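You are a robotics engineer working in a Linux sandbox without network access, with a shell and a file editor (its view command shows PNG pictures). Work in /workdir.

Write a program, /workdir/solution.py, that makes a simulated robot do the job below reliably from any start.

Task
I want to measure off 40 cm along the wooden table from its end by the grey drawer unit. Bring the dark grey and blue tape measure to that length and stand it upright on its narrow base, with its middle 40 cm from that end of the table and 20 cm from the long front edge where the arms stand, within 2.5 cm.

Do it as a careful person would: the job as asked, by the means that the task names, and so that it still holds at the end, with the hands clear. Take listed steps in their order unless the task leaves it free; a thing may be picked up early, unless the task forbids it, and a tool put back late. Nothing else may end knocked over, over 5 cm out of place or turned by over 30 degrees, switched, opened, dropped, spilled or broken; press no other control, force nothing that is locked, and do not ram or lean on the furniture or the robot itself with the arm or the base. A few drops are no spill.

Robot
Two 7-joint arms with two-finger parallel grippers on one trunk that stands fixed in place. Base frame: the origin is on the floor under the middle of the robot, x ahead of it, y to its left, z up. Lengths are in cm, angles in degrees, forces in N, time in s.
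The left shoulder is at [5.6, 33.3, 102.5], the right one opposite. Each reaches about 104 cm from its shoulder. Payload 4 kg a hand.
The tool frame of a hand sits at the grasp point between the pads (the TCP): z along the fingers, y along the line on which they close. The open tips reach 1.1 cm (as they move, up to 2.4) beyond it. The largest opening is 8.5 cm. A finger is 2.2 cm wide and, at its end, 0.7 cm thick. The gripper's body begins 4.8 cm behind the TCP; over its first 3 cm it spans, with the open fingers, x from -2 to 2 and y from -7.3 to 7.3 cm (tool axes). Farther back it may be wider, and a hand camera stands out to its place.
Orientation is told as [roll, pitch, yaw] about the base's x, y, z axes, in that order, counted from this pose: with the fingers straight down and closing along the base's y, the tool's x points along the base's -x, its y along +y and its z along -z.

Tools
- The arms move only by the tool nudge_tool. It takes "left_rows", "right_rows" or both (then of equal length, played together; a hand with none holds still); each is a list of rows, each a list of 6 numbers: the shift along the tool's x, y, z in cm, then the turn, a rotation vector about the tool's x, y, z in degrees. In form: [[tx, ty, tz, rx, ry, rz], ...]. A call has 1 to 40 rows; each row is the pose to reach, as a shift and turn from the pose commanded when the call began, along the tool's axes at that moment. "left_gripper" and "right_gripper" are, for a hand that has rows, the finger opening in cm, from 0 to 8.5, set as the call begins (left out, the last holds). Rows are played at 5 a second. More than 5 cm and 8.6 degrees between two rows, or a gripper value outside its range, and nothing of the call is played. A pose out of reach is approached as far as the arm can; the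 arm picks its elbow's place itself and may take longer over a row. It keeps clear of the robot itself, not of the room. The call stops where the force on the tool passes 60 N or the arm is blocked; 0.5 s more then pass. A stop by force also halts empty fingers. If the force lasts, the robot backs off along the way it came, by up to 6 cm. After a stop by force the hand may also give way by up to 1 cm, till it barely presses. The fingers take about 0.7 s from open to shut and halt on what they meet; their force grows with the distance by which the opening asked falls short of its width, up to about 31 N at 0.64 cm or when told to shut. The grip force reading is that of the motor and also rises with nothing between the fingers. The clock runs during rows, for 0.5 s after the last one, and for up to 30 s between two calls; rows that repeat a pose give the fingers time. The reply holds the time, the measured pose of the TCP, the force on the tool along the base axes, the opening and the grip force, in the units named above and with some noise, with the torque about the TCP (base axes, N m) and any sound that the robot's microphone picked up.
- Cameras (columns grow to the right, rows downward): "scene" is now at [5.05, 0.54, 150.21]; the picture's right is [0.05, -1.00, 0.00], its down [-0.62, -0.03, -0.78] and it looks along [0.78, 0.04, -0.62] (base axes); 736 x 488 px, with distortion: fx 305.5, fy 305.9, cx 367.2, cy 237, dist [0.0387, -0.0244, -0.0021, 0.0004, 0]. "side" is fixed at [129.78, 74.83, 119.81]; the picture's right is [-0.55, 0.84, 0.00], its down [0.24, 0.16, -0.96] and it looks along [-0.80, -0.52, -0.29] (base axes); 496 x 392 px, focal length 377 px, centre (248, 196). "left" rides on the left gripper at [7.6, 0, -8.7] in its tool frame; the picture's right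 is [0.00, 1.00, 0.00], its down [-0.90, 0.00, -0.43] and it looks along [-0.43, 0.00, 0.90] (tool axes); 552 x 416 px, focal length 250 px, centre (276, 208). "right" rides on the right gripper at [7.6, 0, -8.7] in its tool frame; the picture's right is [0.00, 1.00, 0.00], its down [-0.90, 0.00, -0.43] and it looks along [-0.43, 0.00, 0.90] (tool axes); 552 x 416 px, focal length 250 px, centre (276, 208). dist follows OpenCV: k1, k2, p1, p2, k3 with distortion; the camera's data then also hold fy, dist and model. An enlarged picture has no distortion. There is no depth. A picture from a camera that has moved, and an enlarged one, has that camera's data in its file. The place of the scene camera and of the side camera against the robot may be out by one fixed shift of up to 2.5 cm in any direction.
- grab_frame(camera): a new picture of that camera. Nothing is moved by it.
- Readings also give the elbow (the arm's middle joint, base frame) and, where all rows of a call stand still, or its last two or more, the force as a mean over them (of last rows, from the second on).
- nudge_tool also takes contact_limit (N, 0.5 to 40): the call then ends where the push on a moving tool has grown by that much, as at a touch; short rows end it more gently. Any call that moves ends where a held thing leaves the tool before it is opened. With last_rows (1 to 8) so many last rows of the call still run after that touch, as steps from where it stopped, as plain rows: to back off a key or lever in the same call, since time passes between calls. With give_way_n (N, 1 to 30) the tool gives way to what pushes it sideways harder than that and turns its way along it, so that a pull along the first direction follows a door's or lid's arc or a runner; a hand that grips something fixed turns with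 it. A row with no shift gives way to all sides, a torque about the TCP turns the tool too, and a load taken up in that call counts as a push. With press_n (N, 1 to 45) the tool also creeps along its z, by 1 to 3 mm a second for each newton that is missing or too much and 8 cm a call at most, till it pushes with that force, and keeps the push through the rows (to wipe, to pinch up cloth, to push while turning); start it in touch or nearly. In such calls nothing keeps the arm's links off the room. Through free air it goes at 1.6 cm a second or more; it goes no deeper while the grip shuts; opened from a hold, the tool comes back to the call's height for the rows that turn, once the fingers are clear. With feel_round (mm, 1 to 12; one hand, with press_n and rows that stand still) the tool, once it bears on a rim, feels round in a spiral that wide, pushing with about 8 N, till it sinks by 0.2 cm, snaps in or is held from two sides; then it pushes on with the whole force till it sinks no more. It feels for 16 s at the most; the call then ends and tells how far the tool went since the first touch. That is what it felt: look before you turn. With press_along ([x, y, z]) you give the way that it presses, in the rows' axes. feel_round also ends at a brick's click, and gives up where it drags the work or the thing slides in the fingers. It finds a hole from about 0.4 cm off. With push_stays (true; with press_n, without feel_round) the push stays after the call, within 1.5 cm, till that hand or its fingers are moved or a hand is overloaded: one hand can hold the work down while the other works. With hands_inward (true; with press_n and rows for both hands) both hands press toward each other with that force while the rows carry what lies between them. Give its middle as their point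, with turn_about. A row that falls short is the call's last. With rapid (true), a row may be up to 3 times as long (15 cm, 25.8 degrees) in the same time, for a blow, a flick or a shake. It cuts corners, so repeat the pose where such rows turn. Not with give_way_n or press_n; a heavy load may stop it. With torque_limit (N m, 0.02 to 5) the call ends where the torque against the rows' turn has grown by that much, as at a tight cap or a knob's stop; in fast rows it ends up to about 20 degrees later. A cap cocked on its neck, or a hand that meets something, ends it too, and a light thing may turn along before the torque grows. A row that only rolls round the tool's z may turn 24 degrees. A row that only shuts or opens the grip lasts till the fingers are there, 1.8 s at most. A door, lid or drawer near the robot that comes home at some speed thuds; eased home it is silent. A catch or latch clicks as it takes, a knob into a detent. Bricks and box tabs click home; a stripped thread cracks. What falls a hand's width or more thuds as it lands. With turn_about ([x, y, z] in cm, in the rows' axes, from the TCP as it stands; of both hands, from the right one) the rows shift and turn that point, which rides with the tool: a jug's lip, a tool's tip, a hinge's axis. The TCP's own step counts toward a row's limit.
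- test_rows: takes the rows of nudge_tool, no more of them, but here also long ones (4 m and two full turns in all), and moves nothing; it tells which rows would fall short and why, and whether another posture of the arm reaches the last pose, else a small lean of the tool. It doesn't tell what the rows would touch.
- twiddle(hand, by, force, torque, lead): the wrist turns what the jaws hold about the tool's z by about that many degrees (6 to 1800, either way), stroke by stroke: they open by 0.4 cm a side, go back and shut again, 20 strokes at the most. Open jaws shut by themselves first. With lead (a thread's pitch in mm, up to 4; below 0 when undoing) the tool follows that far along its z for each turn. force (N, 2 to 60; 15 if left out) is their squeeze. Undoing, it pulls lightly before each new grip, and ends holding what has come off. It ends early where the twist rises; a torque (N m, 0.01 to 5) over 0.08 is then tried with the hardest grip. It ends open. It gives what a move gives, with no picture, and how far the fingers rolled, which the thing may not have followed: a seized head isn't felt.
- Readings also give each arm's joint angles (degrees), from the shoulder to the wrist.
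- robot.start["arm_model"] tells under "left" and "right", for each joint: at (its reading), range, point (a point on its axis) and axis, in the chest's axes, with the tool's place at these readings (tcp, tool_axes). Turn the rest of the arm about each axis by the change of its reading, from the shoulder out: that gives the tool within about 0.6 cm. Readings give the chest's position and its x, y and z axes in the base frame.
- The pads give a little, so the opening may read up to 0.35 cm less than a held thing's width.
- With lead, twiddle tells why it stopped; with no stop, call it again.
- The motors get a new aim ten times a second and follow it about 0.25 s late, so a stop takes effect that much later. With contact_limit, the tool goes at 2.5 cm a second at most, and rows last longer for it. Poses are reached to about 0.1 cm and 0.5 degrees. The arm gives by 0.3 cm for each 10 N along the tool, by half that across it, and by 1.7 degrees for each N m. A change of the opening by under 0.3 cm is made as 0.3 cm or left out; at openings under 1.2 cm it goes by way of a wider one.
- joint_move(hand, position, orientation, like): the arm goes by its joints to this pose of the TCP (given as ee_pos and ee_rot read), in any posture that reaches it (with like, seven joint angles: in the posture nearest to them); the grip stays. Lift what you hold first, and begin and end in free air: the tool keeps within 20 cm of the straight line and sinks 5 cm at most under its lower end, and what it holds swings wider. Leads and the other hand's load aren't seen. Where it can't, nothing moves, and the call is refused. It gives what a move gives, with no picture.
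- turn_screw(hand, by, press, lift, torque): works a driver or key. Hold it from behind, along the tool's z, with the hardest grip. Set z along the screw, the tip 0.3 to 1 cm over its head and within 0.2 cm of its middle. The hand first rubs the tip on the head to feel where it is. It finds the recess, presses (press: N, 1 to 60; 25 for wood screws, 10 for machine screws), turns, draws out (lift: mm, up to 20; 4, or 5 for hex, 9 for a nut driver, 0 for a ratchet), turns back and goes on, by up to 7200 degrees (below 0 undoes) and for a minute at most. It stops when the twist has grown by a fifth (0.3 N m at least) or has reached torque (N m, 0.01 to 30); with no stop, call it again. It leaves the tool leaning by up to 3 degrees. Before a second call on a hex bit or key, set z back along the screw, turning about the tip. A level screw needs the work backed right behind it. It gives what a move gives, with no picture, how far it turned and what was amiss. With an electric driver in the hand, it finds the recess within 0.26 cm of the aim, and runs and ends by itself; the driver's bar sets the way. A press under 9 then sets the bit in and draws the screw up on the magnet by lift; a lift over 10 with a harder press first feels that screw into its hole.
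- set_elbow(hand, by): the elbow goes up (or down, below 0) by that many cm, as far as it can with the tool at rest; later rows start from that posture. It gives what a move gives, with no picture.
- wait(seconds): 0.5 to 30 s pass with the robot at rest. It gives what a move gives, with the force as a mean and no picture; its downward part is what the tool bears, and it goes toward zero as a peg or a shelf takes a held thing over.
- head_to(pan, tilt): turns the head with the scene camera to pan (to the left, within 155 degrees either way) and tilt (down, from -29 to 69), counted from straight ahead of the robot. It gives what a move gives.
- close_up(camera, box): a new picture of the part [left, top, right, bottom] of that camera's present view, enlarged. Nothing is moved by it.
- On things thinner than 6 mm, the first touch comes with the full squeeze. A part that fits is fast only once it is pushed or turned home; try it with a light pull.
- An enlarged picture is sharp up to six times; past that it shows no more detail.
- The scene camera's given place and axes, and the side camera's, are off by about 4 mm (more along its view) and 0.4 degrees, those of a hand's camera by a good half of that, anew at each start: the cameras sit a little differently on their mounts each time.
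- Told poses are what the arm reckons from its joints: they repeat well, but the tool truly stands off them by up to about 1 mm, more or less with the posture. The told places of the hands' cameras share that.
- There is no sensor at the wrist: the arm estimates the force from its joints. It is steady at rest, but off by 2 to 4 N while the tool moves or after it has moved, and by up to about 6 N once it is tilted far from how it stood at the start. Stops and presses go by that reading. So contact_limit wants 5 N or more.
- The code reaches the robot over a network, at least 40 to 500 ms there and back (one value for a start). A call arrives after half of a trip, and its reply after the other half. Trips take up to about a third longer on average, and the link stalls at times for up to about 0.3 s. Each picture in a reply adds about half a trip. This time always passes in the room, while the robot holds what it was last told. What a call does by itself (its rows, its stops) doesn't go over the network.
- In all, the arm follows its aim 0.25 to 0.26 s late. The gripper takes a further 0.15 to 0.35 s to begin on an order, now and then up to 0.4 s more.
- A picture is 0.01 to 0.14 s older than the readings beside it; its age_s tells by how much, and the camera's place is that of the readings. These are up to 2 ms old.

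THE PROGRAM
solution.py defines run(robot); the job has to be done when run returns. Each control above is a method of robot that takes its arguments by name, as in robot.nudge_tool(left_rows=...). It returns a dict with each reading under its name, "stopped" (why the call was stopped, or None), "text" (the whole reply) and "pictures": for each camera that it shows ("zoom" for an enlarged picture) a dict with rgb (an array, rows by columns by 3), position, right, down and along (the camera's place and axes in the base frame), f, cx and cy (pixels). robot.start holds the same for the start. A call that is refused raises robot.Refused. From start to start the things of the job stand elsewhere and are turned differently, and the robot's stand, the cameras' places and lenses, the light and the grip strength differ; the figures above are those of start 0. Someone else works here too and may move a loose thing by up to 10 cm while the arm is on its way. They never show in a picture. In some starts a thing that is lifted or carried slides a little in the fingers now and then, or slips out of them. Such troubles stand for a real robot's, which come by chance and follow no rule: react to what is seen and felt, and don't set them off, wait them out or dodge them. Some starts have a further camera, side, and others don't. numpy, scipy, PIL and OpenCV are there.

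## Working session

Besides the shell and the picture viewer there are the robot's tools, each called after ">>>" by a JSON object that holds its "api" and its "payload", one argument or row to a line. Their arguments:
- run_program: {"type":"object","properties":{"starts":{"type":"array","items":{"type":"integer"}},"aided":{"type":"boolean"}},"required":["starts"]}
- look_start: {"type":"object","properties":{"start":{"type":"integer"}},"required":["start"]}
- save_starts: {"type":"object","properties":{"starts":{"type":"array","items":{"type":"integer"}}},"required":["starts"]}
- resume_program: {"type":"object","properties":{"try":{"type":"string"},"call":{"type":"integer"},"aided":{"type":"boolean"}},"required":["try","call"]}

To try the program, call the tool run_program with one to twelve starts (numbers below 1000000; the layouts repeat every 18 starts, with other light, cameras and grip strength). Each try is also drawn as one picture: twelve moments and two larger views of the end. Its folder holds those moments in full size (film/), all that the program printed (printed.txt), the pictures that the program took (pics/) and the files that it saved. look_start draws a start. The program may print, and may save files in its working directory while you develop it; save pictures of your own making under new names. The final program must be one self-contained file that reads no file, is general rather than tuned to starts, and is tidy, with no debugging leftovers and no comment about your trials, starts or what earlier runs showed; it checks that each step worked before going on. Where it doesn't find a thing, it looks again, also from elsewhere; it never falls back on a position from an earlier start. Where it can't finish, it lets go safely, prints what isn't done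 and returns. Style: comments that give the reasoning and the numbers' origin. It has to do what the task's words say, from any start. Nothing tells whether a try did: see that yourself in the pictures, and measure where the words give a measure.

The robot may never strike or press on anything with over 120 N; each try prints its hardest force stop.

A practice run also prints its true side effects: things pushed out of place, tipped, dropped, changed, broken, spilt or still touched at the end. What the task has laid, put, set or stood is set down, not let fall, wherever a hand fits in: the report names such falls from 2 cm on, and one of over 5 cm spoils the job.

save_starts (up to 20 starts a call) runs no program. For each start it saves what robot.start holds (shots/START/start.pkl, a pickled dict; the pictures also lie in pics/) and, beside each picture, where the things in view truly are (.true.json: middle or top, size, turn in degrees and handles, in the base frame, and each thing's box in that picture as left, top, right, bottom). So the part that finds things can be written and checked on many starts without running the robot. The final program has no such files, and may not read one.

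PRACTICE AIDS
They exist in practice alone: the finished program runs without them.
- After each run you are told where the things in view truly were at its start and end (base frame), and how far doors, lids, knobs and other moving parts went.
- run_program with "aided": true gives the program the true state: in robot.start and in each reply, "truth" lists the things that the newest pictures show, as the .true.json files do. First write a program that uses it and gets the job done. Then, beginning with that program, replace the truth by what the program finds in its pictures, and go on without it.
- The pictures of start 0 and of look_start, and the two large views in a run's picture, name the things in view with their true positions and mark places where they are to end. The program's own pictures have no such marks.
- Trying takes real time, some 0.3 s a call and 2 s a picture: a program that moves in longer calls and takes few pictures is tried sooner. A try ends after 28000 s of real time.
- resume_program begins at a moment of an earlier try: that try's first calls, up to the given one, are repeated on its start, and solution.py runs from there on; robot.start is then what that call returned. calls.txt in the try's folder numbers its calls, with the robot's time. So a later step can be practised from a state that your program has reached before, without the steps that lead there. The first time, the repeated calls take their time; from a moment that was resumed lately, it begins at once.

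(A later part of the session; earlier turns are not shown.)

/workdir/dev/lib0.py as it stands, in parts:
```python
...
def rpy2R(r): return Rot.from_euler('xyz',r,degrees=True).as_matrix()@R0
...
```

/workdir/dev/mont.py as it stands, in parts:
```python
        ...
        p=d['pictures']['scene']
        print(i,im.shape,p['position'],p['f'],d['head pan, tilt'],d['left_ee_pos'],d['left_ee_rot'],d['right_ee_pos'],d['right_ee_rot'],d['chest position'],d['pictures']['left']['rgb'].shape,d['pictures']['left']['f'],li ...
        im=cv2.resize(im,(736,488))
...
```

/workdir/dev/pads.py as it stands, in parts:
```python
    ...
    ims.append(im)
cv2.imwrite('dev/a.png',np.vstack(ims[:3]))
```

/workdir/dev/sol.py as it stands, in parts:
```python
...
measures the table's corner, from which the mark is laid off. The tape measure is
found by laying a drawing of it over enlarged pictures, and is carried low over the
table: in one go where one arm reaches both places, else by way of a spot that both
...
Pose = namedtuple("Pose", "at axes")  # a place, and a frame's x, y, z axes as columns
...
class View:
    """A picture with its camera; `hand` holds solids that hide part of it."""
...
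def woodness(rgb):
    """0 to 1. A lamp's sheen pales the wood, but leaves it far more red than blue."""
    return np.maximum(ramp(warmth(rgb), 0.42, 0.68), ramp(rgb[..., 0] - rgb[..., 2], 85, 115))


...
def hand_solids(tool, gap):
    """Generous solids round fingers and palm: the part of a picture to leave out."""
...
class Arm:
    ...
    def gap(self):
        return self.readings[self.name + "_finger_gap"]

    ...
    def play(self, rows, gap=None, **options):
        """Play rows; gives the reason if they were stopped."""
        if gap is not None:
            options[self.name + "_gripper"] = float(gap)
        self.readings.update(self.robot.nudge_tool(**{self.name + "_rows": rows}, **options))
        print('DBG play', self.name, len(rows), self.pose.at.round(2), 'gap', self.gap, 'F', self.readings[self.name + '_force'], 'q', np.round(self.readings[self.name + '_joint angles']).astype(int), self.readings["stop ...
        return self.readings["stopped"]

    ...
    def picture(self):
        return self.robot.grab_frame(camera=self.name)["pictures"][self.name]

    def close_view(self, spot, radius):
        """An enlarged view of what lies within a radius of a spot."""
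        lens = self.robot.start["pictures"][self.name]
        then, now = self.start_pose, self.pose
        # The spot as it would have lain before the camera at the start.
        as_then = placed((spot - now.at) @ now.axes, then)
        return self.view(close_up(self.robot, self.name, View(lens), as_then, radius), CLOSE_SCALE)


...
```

```bash
cd /workdir; head -52 runs/003_start0/printed.txt | cut -c1-200; echo ======; head -58 runs/003_start17/printed.txt | cut -c1-200
```

```text
DBG travel left [ 34.6  60.3 107.5] [-44.   8.   0.  92.  -1.  75.  14.] [-44.0, 8.2, 0.9, 92.5, -1.4, 74.4, 15.3]  8.3
DBG travel right [ 35.  -60.5 107.5] [-44.   8.  -0.  92.  -1.  75.  14.] [-41.0, 8.7, 4.5, 91.9, -2.1, 74.6, 15.7]  15.7
DBG beyond 1 1.0 0.05 [ 55.  -60.5  75. ] -0.0
DBG beyond -1 1.0 0.31 [ 55.  100.8  75. ] -0.0
DBG travel right [ 65.8 -33.5  89.9] [ 0. 32.  0. 97.  0. 25. -0.] [-0.9, 32.4, -0.3, 97.4, 0.1, 25.2, 0.4]  22.5
DBG offset [-0.06 -0.16  0.12] 0.086
DBG travel right [ 65.8 -39.2  89.9] [-5. 33. -0. 97.  0. 26. -0.] [-6.2, 32.7, 0.2, 96.8, -1.0, 25.6, 1.8]  23.6
DBG offset [-0.07 -0.22  0.19] 0.086
DBG travel right [ 65.8 -27.8  89.9] [ 5. 33. -0. 97.  0. 26. -0.] [3.8, 32.6, -1.4, 96.9, 1.1, 25.4, -0.2]  25.1
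DBG offset [-0.03 -0.19  0.17] 0.069
DBG travel right [ 59.9 -47.7  99.9] [-15.  20.  -0.  96.   0.  39.  -0.] [-15.3, 20.4, 0.5, 96.2, -1.3, 38.3, 2.0]  27.7
DBG travel right [ 63.8 -28.8  99.9] [ 5. 23. -0. 92.  0. 40. -0.] [2.8, 23.0, -1.2, 92.1, 0.2, 39.8, 0.7]  30.1
DBG sets [(True, 39), (False, 48), (True, 62), (False, 48)]
DBG corner [ 5.812e+01 -6.193e+01  7.537e+01  1.000e-02] [np.float64(0.07), np.float64(0.04), np.float64(0.03), np.float64(0.03)]
DBG travel right [ 35.  -60.5 107.5] [-44.   8.  -0.  92.  -1.  75.  14.] [-42.3, 8.7, 2.8, 91.8, -1.8, 74.7, 15.4]  33.9
DBG spot [62.         32.         77.86940207] 1.02
DBG spot [86.         58.         77.86940207] 0.93
DBG spot [ 86.         -41.5         77.86940207] 0.83
DBG spot [95.         57.5        77.86940207] 0.8
   TRUE [65.2, 32.0, 79.3] -90.0 1 [76.0, 82.7]
DBG fit [64.34 32.92 78.72] up [0. 0. 1.] yaw -93.3 q 0.75
DBG choose left axis 1 tilt 45 from 267 to [ 78.1 -21.9  75.4] -48 False 1.5 2119
DBG travel left [69.  16.2 90.3] [15. 39. -0. 84.  0. 32. -0.] [13.8, 38.2, -1.5, 85.1, 1.6, 31.8, -1.1]  43.4
DBG offset [-0.1  -0.16  0.42] 0.067
DBG travel left [69.  50.5 90.3] [-15.  39.   0.  84.   0.  32.  -0.] [-15.7, 38.2, 0.4, 84.8, -1.8, 32.1, 2.5]  45.6
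DBG offset [-0.11 -0.17  0.39] 0.067
DBG travel left [69.1 10.4 90.3] [20. 41.  0. 80.  0. 34. -0.] [19.3, 40.1, -0.6, 81.3, 1.0, 33.6, -0.9]  48.2
DBG offset [-0.1 -0.1  0.3] 0.058
DBG travel left [64.7 39.4 90.4] [-31.  62. -17.  48. -26.  91. 118.] [-31.3, 62.2, -17.3, 48.5, -25.2, 90.8, 117.8]  55.0
   TRUE [65.2, 32.0, 79.3] -90.0 1 [76.0, 82.7]
DBG fit [65.19 31.8  78.72] up [0. 0. 1.] yaw -90.0 q 0.83
DBG choose left axis 1 tilt 45 from -90 to [ 78.1 -21.9  75.4] -45 False 0.3 2047
DBG play left 4 [65.23 37.24 84.15] gap 8.51 F [1.0, 1.3, 0.2] q [-31  64 -18  56 -26  80 120] 
   TRUE [65.2, 32.0, 79.3] -90.0 1 [76.0, 82.7]
DBG fit [65.23 31.76 78.72] up [0. 0. 1.] yaw -89.8 q 0.87
DBG play left 1 [65.25 37.03 83.76] gap 8.51 F [-1.9, 1.7, 0.1] q [-31  64 -18  58 -27  78 120] 
DBG play left 13 [65.17 32.41 79.56] gap 8.51 F [0.6, 2.2, -1.7] q [-27  66 -17  63 -28  71 122] 
   TRUE [65.2, 32.0, 79.3] -90.0 1 [76.0, 82.7]
DBG in hand [-0.   -0.   -0.17] -0.5 q 0.88
DBG play left 5 [65.14 32.5  79.63] gap 3.19 F [-0.9, 2.3, -1.3] q [-27  66 -17  62 -28  71 122] 
DBG play left 2 [65.2  32.52 83.21] gap 3.19 F [0.5, 1.8, -3.0] q [-27  63 -17  62 -28  74 120] 
DBG play left 9 [71.94 16.36 83.3 ] gap 3.19 F [-2.3, 0.6, 1.6] q [-14  61 -19  68 -36  51 104] 
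DBG play left 11 [71.74 -5.31 83.29] gap 3.19 F [-1.7, 2.0, 3.0] q [ 10  57 -19  77 -48  18  85] 
DBG play left 9 [ 77.57 -21.58  83.27] gap 3.19 F [0.0, 4.0, 2.0] q [ 40  70  18  44 -45  27  38] 
   TRUE [76.5, -20.5, 79.4] -45.0 1 [76.0, 82.8]
DBG in hand [-4.31  0.    1.44] -1.1 q 0.0
DBG play left 2 [ 77.82 -21.65  83.24] gap 3.19 F [-2.5, 0.9, 11.0] q [ 40  70  16  44 -46  26  39] 
Looking again: the left hand did not get through (out of reach).
DBG play left 10 [ 77.8  -21.69  83.23] gap 3.19 F [-1.0, 1.8, -0.6] q [ 40  70  15  45 -45  25  40] stopped in row 4 (left hand): the force on the tool changed by as much as was asked; the commanded 
DBG play left 5 [ 77.81 -21.64  83.19] gap 8.51 F [-0.4, 0.5, 1.2] q [ 39  70  15  45 -45  25  40] 
DBG play left 7 [ 74.57 -18.37  87.69] gap 8.51 F [1.4, 1.0, -2.2] q [ 38  59   9  60 -46  20  47] 
DBG play left 2 [ 73.75 -17.57  90.39] gap 8.51 F [0.9, 1.8, -2.4] q [ 38  56  10  62 -45  22  46] 
======
DBG travel left [ 34.6  60.4 107.5] [-44.   8.   0.  92.  -1.  75.  14.] [-44.4, 8.4, 0.8, 92.2, -1.6, 74.7, 15.6]  8.3
DBG travel right [ 34.9 -60.5 107.5] [-44.   8.   0.  92.  -1.  75.  14.] [-40.3, 8.7, 5.5, 91.9, -2.3, 74.7, 16.1]  15.5
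DBG beyond 1 1.0 0.07 [ 65.  -61.5  75. ] -0.0
DBG beyond -1 1.0 0.32 [ 65. 106.  75.] -0.0
DBG travel right [ 75.8 -33.5  89.9] [ 0. 44.  0. 75.  0. 37. -0.] [-1.5, 43.7, -1.4, 74.7, 1.2, 36.7, 0.0]  23.0
DBG offset [-0.21 -0.32  0.94] 0.066
DBG travel right [ 75.8 -39.3  89.9] [-5. 44.  0. 74.  0. 37. -0.] [-6.1, 44.1, -0.9, 73.6, 0.1, 37.5, 0.9]  24.4
DBG offset [-0.04 -0.31  0.77] 0.062
DBG travel right [ 75.8 -27.8  89.9] [ 5. 44. -0. 74.  0. 37. -0.] [4.0, 43.9, -0.2, 74.4, 0.1, 36.8, 0.3]  25.9
DBG offset [-0.12 -0.29  0.81] 0.063
DBG travel right [ 69.9 -48.8  99.9] [-13.  33.  -0.  76.   0.  47.  -0.] [-14.1, 33.0, -0.3, 75.0, -0.1, 47.2, 0.7]  28.6
DBG travel right [ 73.8 -29.7  99.9] [ 3. 36. -0. 70.  0. 49. -0.] [2.4, 36.0, -0.9, 70.0, 1.0, 49.2, -0.5]  30.7
DBG sets [(True, 39), (False, 48), (True, 17), (False, 48)]
DBG corner [ 67.82 -62.01  76.2   -0.12] [np.float64(0.03), np.float64(0.04), np.float64(0.12), np.float64(0.07)]
DBG travel right [ 34.9 -60.5 107.5] [-44.   8.   0.  92.  -1.  75.  14.] [-41.4, 8.6, 4.0, 91.9, -2.0, 74.5, 15.7]  34.7
DBG spot [84.5        30.         78.69926346] 0.99
DBG spot [94.5        56.5        78.69926346] 0.95
DBG spot [92.         33.         78.69926346] 0.85
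DBG spot [103.5         55.5         78.69926346] 0.81
   TRUE [88.6, 32.4, 79.3] -90.0 1 [76.0, 82.7]
DBG fit [87.5  31.52 79.55] up [0. 0. 1.] yaw -95.1 q 0.73
DBG choose left axis 0 tilt 35 from -5 to [80.  -0.3 76.2] -35 False 6.3 276
DBG travel left [78.9 15.9 91.1] [13. 50.  0. 58. -0. 46. -0.] [12.5, 49.9, -1.4, 59.5, 1.5, 45.8, -0.5]  44.9
DBG offset [-0.03 -0.1   0.19] 0.049
DBG travel left [82.9 31.9 91.2] [-0. 48.  0. 68. -6. 29. 10.] [-0.6, 47.9, -0.3, 68.9, -6.0, 28.5, 10.0]  47.7
   TRUE [88.6, 32.4, 79.3] -90.0 1 [76.0, 82.7]
DBG fit [88.65 32.61 79.55] up [0. 0. 1.] yaw -90.8 q 0.78
DBG choose left axis 0 tilt 35 from -1 to [80.  -0.3 76.2] -31 False 5.3 274
DBG play left 4 [84.86 32.64 84.8 ] gap 8.53 F [-3.0, -1.4, -0.2] q [ 1 55  3 67 -7 24  6] 
   TRUE [88.6, 32.4, 79.3] -90.0 1 [76.0, 82.7]
DBG fit [88.64 32.65 79.55] up [0. 0. 1.] yaw -90.7 q 0.77
DBG play left 1 [85.19 32.77 84.46] gap 8.53 F [-2.2, -0.5, -0.5] q [ 2 55  3 66 -6 23  5] 
DBG play left 13 [88.64 32.56 79.57] gap 8.53 F [-2.2, -0.7, 0.4] q [ 1 64  3 57 -7 25  5] 
   TRUE [88.6, 32.4, 79.3] -90.0 1 [76.0, 82.7]
DBG in hand [-0.22 -0.   -0.05] 5.1 q 0.0
Looking again: the tape measure is not between the jaws.
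DBG play left 4 [86.33 32.64 82.87] gap 8.53 F [-2.0, -1.4, -0.8] q [ 1 58  3 63 -7 24  6] 
DBG play left 3 [86.36 32.66 91.19] gap 8.53 F [-2.1, -1.0, -1.3] q [ 1 52  4 59 -6 34  4] 
DBG play left 5 [86.36 32.65 91.15] gap 8.53 F [-2.1, -0.7, -1.8] q [ 1 52  4 59 -6 34  4] 
DBG travel left [ 34.6  60.4 107.5] [-44.   8.   0.  92.  -1.  75.  14.] [-42.2, 8.2, 2.9, 92.4, -1.6, 74.6, 15.3]  64.2
DBG spot [84.5        30.         78.69926346] 0.99
DBG spot [94.5        56.5        78.69926346] 0.95
DBG spot [92.         33.         78.69926346] 0.85
DBG spot [103.5         55.5         78.69926346] 0.81
   TRUE [88.6, 32.4, 79.3] -90.0 1 [76.0, 82.7]
DBG fit [87.47 31.54 79.55] up [0. 0. 1.] yaw -92.8 q 0.72
DBG choose left axis 0 tilt 35 from -3 to [80.  -0.3 76.2] -33 False 6.4 275
DBG travel left [82.9 31.8 91.2] [ 1. 48.  0. 68. -3. 29.  4.] [-0.7, 47.8, -1.7, 68.9, -0.9, 28.4, 3.3]  74.8
   TRUE [88.6, 32.4, 79.3] -90.0 1 [76.0, 82.7]
DBG fit [88.63 32.63 79.55] up [0. 0. 1.] yaw -90.4 q 0.78
DBG choose left axis 0 tilt 35 from 0 to [80.  -0.3 76.2] -30 False 5.3 272
DBG play left 4 [84.88 32.61 84.91] gap 8.53 F [-2.7, -0.7, 0.3] q [ 0 55  0 67 -1 23  1] 
   TRUE [88.6, 32.4, 79.3] -90.0 1 [76.0, 82.7]
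DBG fit [88.63 32.65 79.55] up [0. 0. 1.] yaw -90.6 q 0.77
DBG play left 1 [85.22 32.63 84.4 ] gap 8.53 F [-2.2, -1.9, 0.3] q [ 0 56  0 66 -1 24  2] 
DBG play left 12 [88.68 32.7  79.55] gap 8.53 F [-1.3, -0.8, 1.0] q [ 0 64  0 56 -1 25  2] 
   TRUE [88.6, 32.4, 79.3] -90.0 1 [76.0, 82.7]
DBG in hand [-0.14 -0.    0.42] -2.8 q 0.9
```

View /workdir/runs/003_start17/film.png

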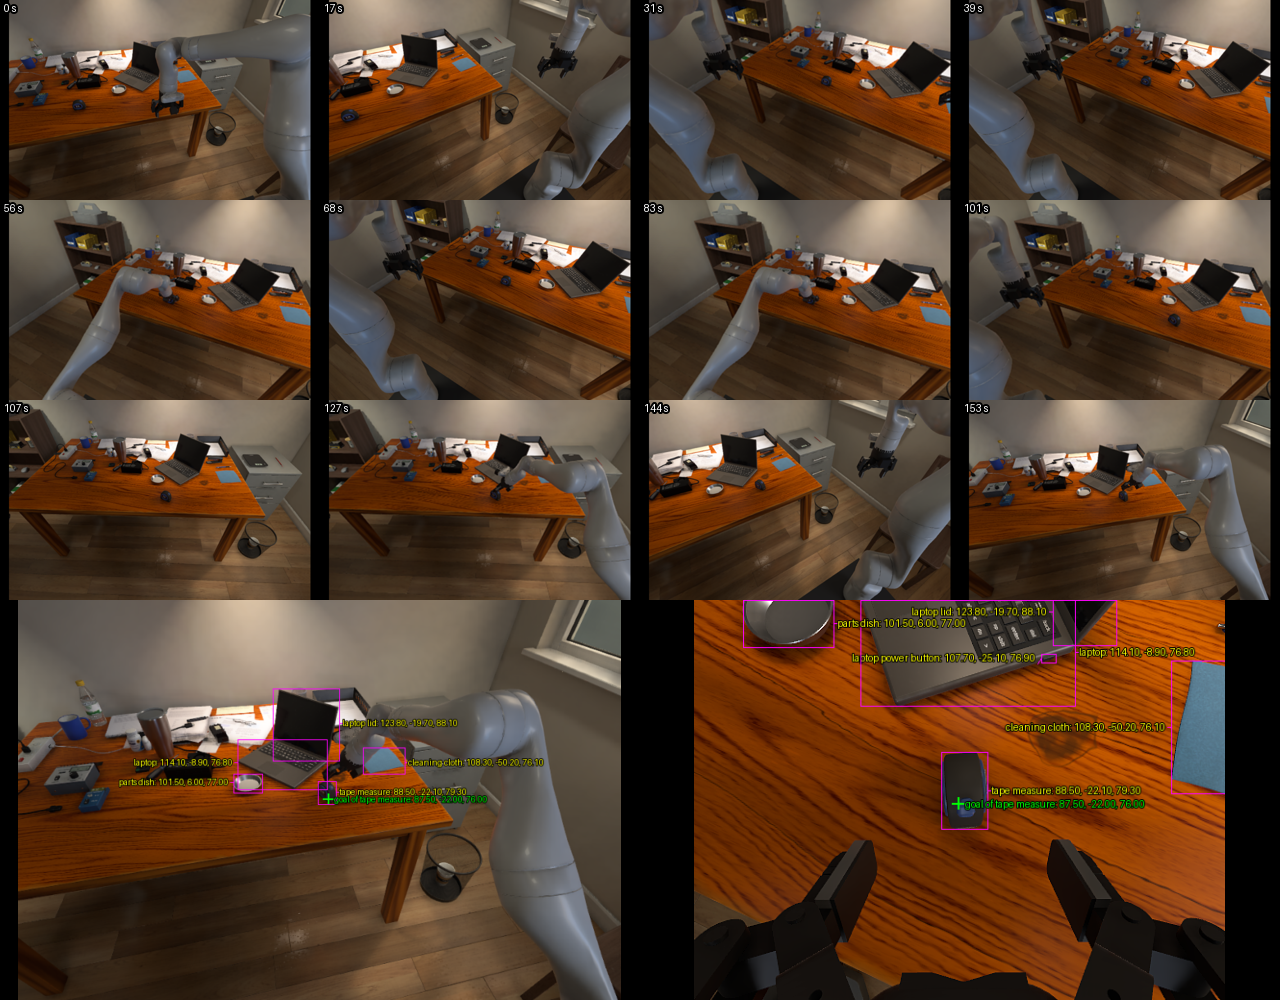

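```bash
cd /workdir; cat > dev/lg.py <<'E'
import sys,pickle; sys.path.insert(0,'dev')
from sol import *
from lib0 import rpy2R
def walk(run):
    start,log=pickle.load(open(f'runs/{run}/log.pkl','rb')); st=dict(start)
    for i,(n,k,o) in enumerate(log):
        if 'left_ee_pos' in o: st.update(o)
        yield i,n,k,o,st
def tool(st,h): return Pose(np.array(st[h+'_ee_pos']),rpy2R(st[h+'_ee_rot']))
def tile(ims,n,f='dev/a.png'):
    ims=list(ims)
    while len(ims)%n: ims.append(ims[0]*0)
    cv2.imwrite(f,np.vstack([np.hstack(ims[k:k+n]) for k in range(0,len(ims),n)])[:,:,::-1])
def edge(im,m,c=(0,255,0)):
    im[cv2.morphologyEx(m.astype(np.uint8),cv2.MORPH_GRADIENT,np.ones((2,2),np.uint8))>0]=c; return im
E
cat > dev/t3.py <<'E'
from lg import *
ims=[]
for run in ['003_start0','003_start17']:
    cal=0
    for i,n,k,o,st in walk(run):
        h=k.get('camera')
        if n=='nudge_tool':
            h='left' if 'left_rows' in k else 'right'
            if st[h+'_finger_gap']<8: print(run,i,o['time'],h,o[h+'_ee_pos'],o[h+'_finger_gap'],o[h+'_gripper_force'],o[h+'_force'],[x for x in o if 'sound' in x or 'mean' in x], [l for l in o['text'].split('\n') if 'sound' in l or 'heard' in l])
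        elif h in('left','right'):
            t=tool(st,h)
            if n=='grab_frame' and not cal:
                cal=1; im=o['pictures'][h]['rgb']; w=(woodness(im.astype(np.float32))*255).astype(np.uint8)
                ims.append(cv2.resize(np.vstack([im[220:345,110:440],np.dstack([w]*3)[220:345,110:440]]),(440,332)))
            if n=='close_up' and t.at[2]<84.39 and (t.at[2]<81 or st[h+'_finger_gap']<8):
                v=View(o['pictures']['zoom'],0,hand_solids(t,st[h+'_finger_gap'])); ims.append(cv2.resize(edge(o['pictures']['zoom']['rgb'].copy(),v.seen),(440,332)))
tile(ims,4)
E
python3 dev/t3.py
```

```text
003_start0 38 64.5 left [65.14, 32.5, 79.63] 3.19 30.5 [-0.9, 2.3, -1.3] ['left_mean force', 'right_mean force'] []
003_start0 39 65.5 left [65.2, 32.52, 83.21] 3.19 30.7 [0.5, 1.8, -3.0] [] []
003_start0 40 67.9 left [71.94, 16.36, 83.3] 3.19 30.7 [-2.3, 0.6, 1.6] [] []
003_start0 41 70.7 left [71.74, -5.31, 83.29] 3.19 30.3 [-1.7, 2.0, 3.0] [] []
003_start0 42 73.1 left [77.57, -21.58, 83.27] 3.19 30.9 [0.0, 4.0, 2.0] [] []
003_start0 44 74.2 left [77.82, -21.65, 83.24] 3.19 30.4 [-2.5, 0.9, 11.0] [] []
003_start0 45 75.6 left [77.8, -21.69, 83.23] 3.19 30.5 [-1.0, 1.8, -0.6] [] []
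003_start0 65 106.3 right [76.28, -20.19, 79.74] 3.19 30.6 [-0.8, 0.0, -2.2] ['left_mean force', 'right_mean force'] []
003_start0 66 107.2 right [76.29, -20.25, 83.51] 3.19 30.6 [-1.5, -0.8, -5.2] [] []
003_start0 67 108.2 right [77.71, -21.5, 83.53] 3.19 30.8 [-2.0, -0.7, -4.3] [] []
003_start0 69 109.3 right [77.82, -21.48, 82.33] 3.19 31.3 [-0.7, 1.7, -3.2] [] []
003_start0 70 111.0 right [77.75, -21.54, 80.59] 3.19 31.8 [-0.7, 1.3, -3.2] [] []
003_start0 71 114.6 right [77.69, -21.52, 79.99] 3.19 30.6 [-1.5, 0.6, -1.7] [] []
003_start17 53 84.9 left [88.66, 32.69, 79.58] 7.2 44.2 [-2.4, -1.9, -0.7] ['left_mean force', 'right_mean force'] []
003_start17 54 86.2 left [88.62, 32.68, 83.14] 7.2 44.9 [-1.5, -1.6, -2.0] [] []
003_start17 55 88.0 left [82.0, 22.83, 83.25] 7.2 44.8 [-1.3, -1.3, -3.2] [] []
003_start17 56 90.1 left [82.05, 9.68, 83.19] 7.2 44.2 [-1.3, 0.4, -2.8] [] []
003_start17 57 92.8 left [80.55, -0.62, 85.32] 0.76 3.7 [-1.3, -0.8, 7.4] [] []
003_start17 58 93.9 left [80.38, -0.48, 90.1] 0.0 36.0 [-1.4, -1.1, 0.3] [] []
003_start17 77 123.2 right [79.82, -1.07, 80.49] 3.19 45.1 [-1.0, 0.7, 0.0] ['left_mean force', 'right_mean force'] []
003_start17 78 124.4 right [79.79, -1.02, 84.18] 3.19 45.3 [-0.9, 1.1, -3.2] [] []
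003_start17 79 126.7 right [81.59, -7.45, 84.37] 3.23 44.3 [0.3, 1.5, 2.8] [] []
003_start17 80 128.3 right [81.46, -15.91, 84.38] 3.23 45.2 [1.1, 2.9, 5.7] [] []
003_start17 81 130.0 right [87.26, -22.26, 84.36] 3.23 44.8 [-1.7, 1.8, 7.3] [] []
003_start17 83 131.4 right [87.58, -22.39, 84.36] 3.23 44.6 [-5.4, 3.8, 19.7] [] []
003_start17 84 132.9 right [87.82, -22.42, 84.33] 3.19 44.9 [-0.9, 2.9, 1.5] [] []
```

View /workdir/dev/a.png

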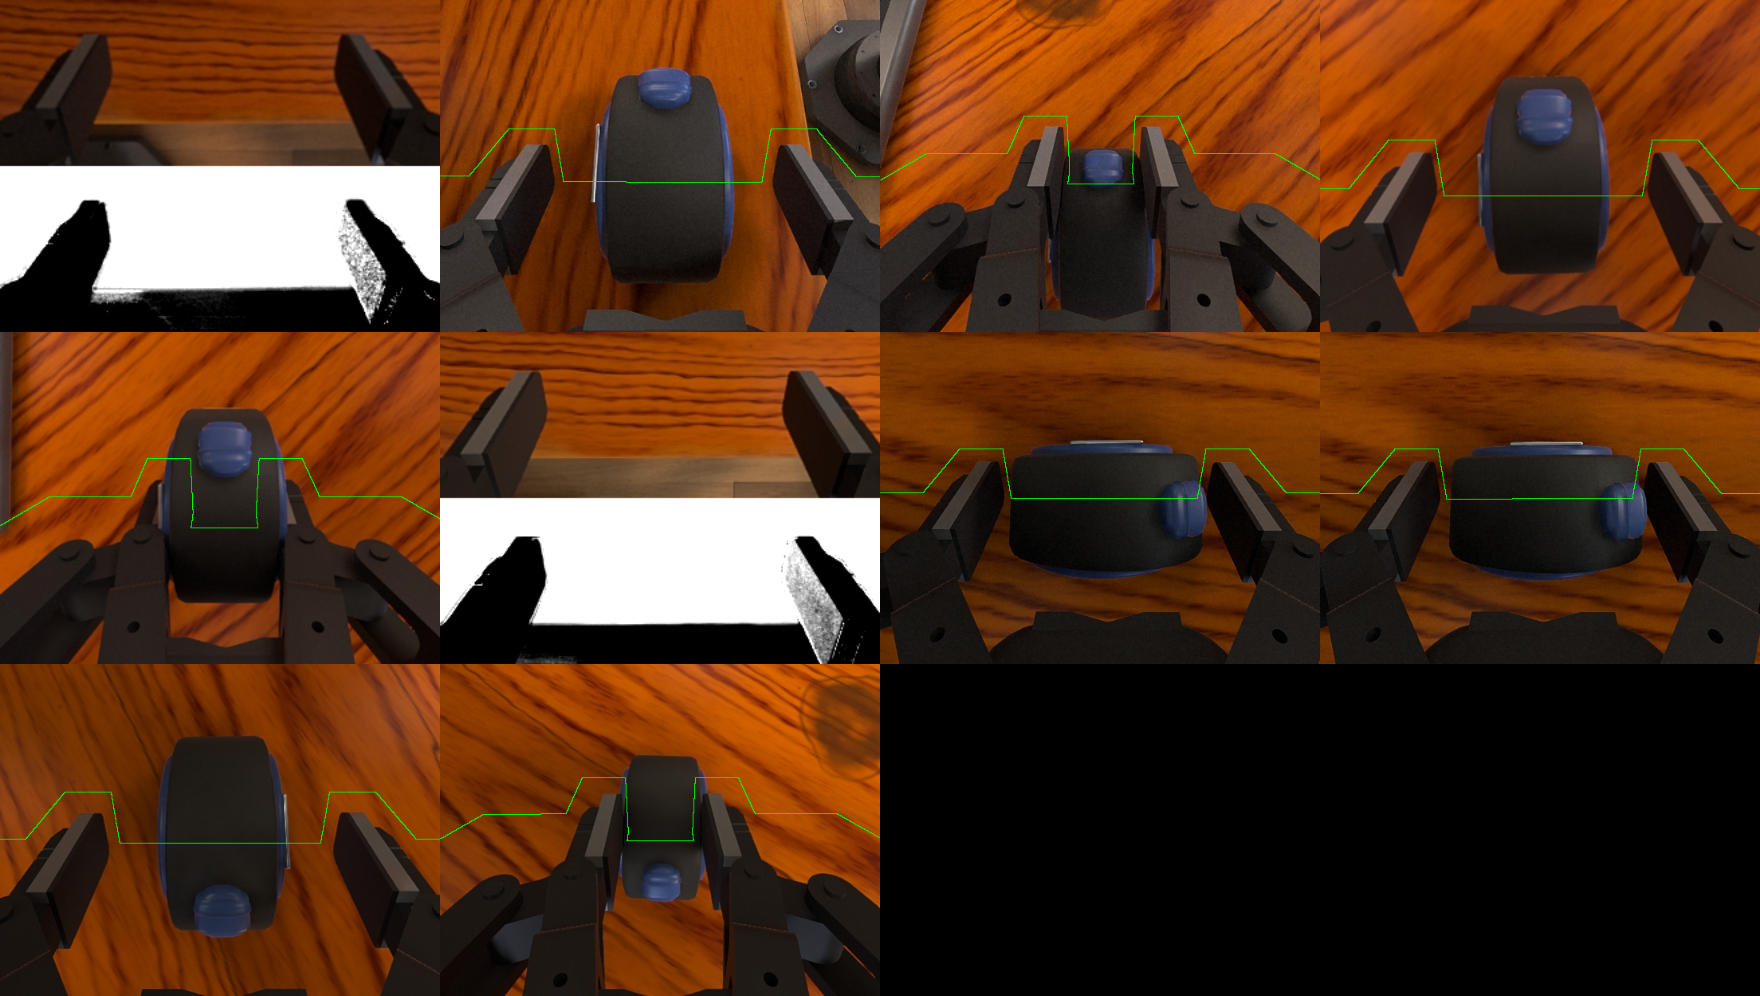

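```bash
cd /workdir; sed -n 58,90p runs/003_start17/printed.txt | cut -c1-330; cd dev; cat > t4.py <<'E'
from lg import *
import os; os.chdir('..')
for i,n,k,o,st in walk('003_start17'):
    if i in(57,): print(o['text']); print(k)
E
python3 t4.py | cut -c1-400; cd ..; tail -5 runs/003_start17/calls.txt | cut -c1-200
```

```text
DBG in hand [-0.14 -0.    0.42] -2.8 q 0.9
DBG play left 5 [88.66 32.69 79.58] gap 7.2 F [-2.4, -1.9, -0.7] q [ 0 64  0 56 -1 25  1] 
DBG play left 2 [88.62 32.68 83.14] gap 7.2 F [-1.5, -1.6, -2.0] q [ 0 61  0 56 -1 28  1] 
DBG play left 6 [82.   22.83 83.25] gap 7.2 F [-1.3, -1.3, -3.2] q [ 6 54 -2 74  0 18  3] 
DBG play left 7 [82.05  9.68 83.19] gap 7.2 F [-1.3, 0.4, -2.8] q [13 57 -6 65  2 23  5] 
DBG play left 6 [80.55 -0.62 85.32] gap 0.76 F [-1.3, -0.8, 7.4] q [19 58 -8 60  3 26  7] stopped in row 6 (left hand): the held thing left the tool; the commanded pose is now the measured one
Looking again: the left hand did not get through (stopped in row 6 (left hand): the held thing left the tool; the commanded pose is now the measured one).
DBG play left 2 [80.38 -0.48 90.1 ] gap 0.0 F [-1.4, -1.1, 0.3] q [20 55 -7 56  3 33  6] stopped in row 2 (left hand): the held thing left the tool; the commanded pose is now the measured one
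DBG play left 5 [80.36 -0.5  90.12] gap 8.53 F [-1.4, -0.7, 0.2] q [20 55 -7 56  3 33  6] 
DBG play left 1 [80.37 -0.53 91.15] gap 8.53 F [-1.1, -1.0, 1.1] q [20 55 -7 56  3 35  6] 
DBG travel left [ 34.6  60.4 107.5] [-44.   8.   0.  92.  -1.  75.  14.] [-41.3, 8.1, 4.2, 92.5, -2.0, 74.6, 16.0]  101.2
DBG spot [77.         -2.         78.69926346] 1.01
DBG spot [94.5        56.5        78.69926346] 0.95
DBG spot [103.5         55.5         78.69926346] 0.81
DBG spot [ 98.5        -43.5         78.69926346] 0.72
   TRUE [80.2, -0.4, 79.3] -122.0 1 [76.0, 82.7]
DBG fit [79.46 -0.82 79.55] up [0. 0. 1.] yaw -125.2 q 0.7
DBG choose right axis 1 tilt 35 from 55 to [ 87.9 -22.1  76.2] 40 False 0.4 757
DBG travel right [76.4 -5.1 91.2] [ 13.  51.  -0.  62. -33.  45.  61.] [12.6, 50.9, 0.6, 62.2, -33.9, 44.8, 61.9]  112.3
   TRUE [80.2, -0.4, 79.3] -122.0 1 [76.0, 82.7]
DBG fit [80.15 -0.49 79.55] up [0. 0. 1.] yaw -121.0 q 0.78
DBG choose right axis 1 tilt 35 from 59 to [ 87.9 -22.1  76.2] 29 False -0.5 762
DBG play right 3 [77.93 -4.2  85.83] gap 8.53 F [0.6, -0.2, -1.4] q [ 11  58  -2  57 -34  44  68] 
   TRUE [80.2, -0.4, 79.3] -122.0 1 [76.0, 82.7]
DBG fit [80.18 -0.49 79.55] up [0. 0. 1.] yaw -122.3 q 0.81
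DBG play right 1 [77.94 -3.99 85.45] gap 8.53 F [-0.6, 1.1, -0.5] q [ 12  58  -2  57 -34  44  66] 
DBG play right 13 [79.78 -1.01 80.5 ] gap 8.53 F [-0.4, 1.9, -1.0] q [ 14  66  -2  50 -34  42  64] 
   TRUE [80.2, -0.4, 79.3] -122.0 1 [76.0, 82.7]
DBG in hand [-0.16  0.    0.06] -14.2 q 0.87
DBG play right 5 [79.82 -1.07 80.49] gap 3.19 F [-1.0, 0.7, 0.0] q [ 14  66  -2  51 -34  42  65] 
DBG play right 2 [79.79 -1.02 84.18] gap 3.19 F [-0.9, 1.1, -3.2] q [ 14  63  -1  50 -33  45  62] 
DBG play right 4 [81.59 -7.45 84.37] gap 3.23 F [0.3, 1.5, 2.8] q [ 11  60   2  55 -35  41  60] 
DBG play right 5 [ 81.46 -15.91  84.38] gap 3.23 F [1.1, 2.9, 5.7] q [  6  56   2  66 -37  33  59] 
time: 92.8
left_ee_pos: [80.55, -0.62, 85.32]
left_ee_rot: [-0.3, 36.5, 149.5]
left_force: [-1.3, -0.8, 7.4]
left_wrist_torque: [-0.15, -0.51, -0.06]
left_finger_gap: 0.76
left_gripper_force: 3.7
left_joint angles: [19.2, 58.4, -7.8, 59.5, 3.1, 26.1, 6.9]
left_elbow: [40.01, 21.69, 124.6]
right_ee_pos: [34.95, -60.56, 107.44]
right_ee_rot: [0.1, 5.2, 149.9]
right_force: [0.2, 0.4, 0.4]
right_wrist_torque: [-0.03, -0.02, -0.11]
right_finger_gap: 8.53
right_gripper_force: 0.0
right_joint angles: [-41.3, 8.6, 4.1, 92.1, -2.0, 74.3, 15.6]
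right_elbow: [10.4, -37.58, 144.11]
left joints allow a turn about the tool's z of: [200.0, -220.0]
chest position: [-0.02, -0.01, 102.48]
chest axes: [[1.0, 0.0, 0.0002], [0.0, 1.0, 0.0], [-0.0002, 0.0, 1.0]]
head pan, tilt: [23.3, 38.3]
stopped in row 6 (left hand): the held thing left the tool; the commanded pose is now the measured one
{'left_rows': [[0.23420153919375855, 1.670311547868558, 0.16426460511866875, -0.8528879035551962, -0.0010877125740715234, 1.2464264799503149], [0.4684030783875171, 3.340623095737116, 0.3285292102373375, -1.7057758071103923, -0.002175425148143047, 2.4928529599006297], [0.7026046175812757, 5.010934643605674, 0.49279381535600625, -2.5586637106655887, -0.0032631377222145704, 3.739279439850945], [0.936
94 148.3 s head_to
95 148.5 s grab_frame
96 148.8 s close_up
97 152.4 s joint_move
98 152.6 s close_up
```

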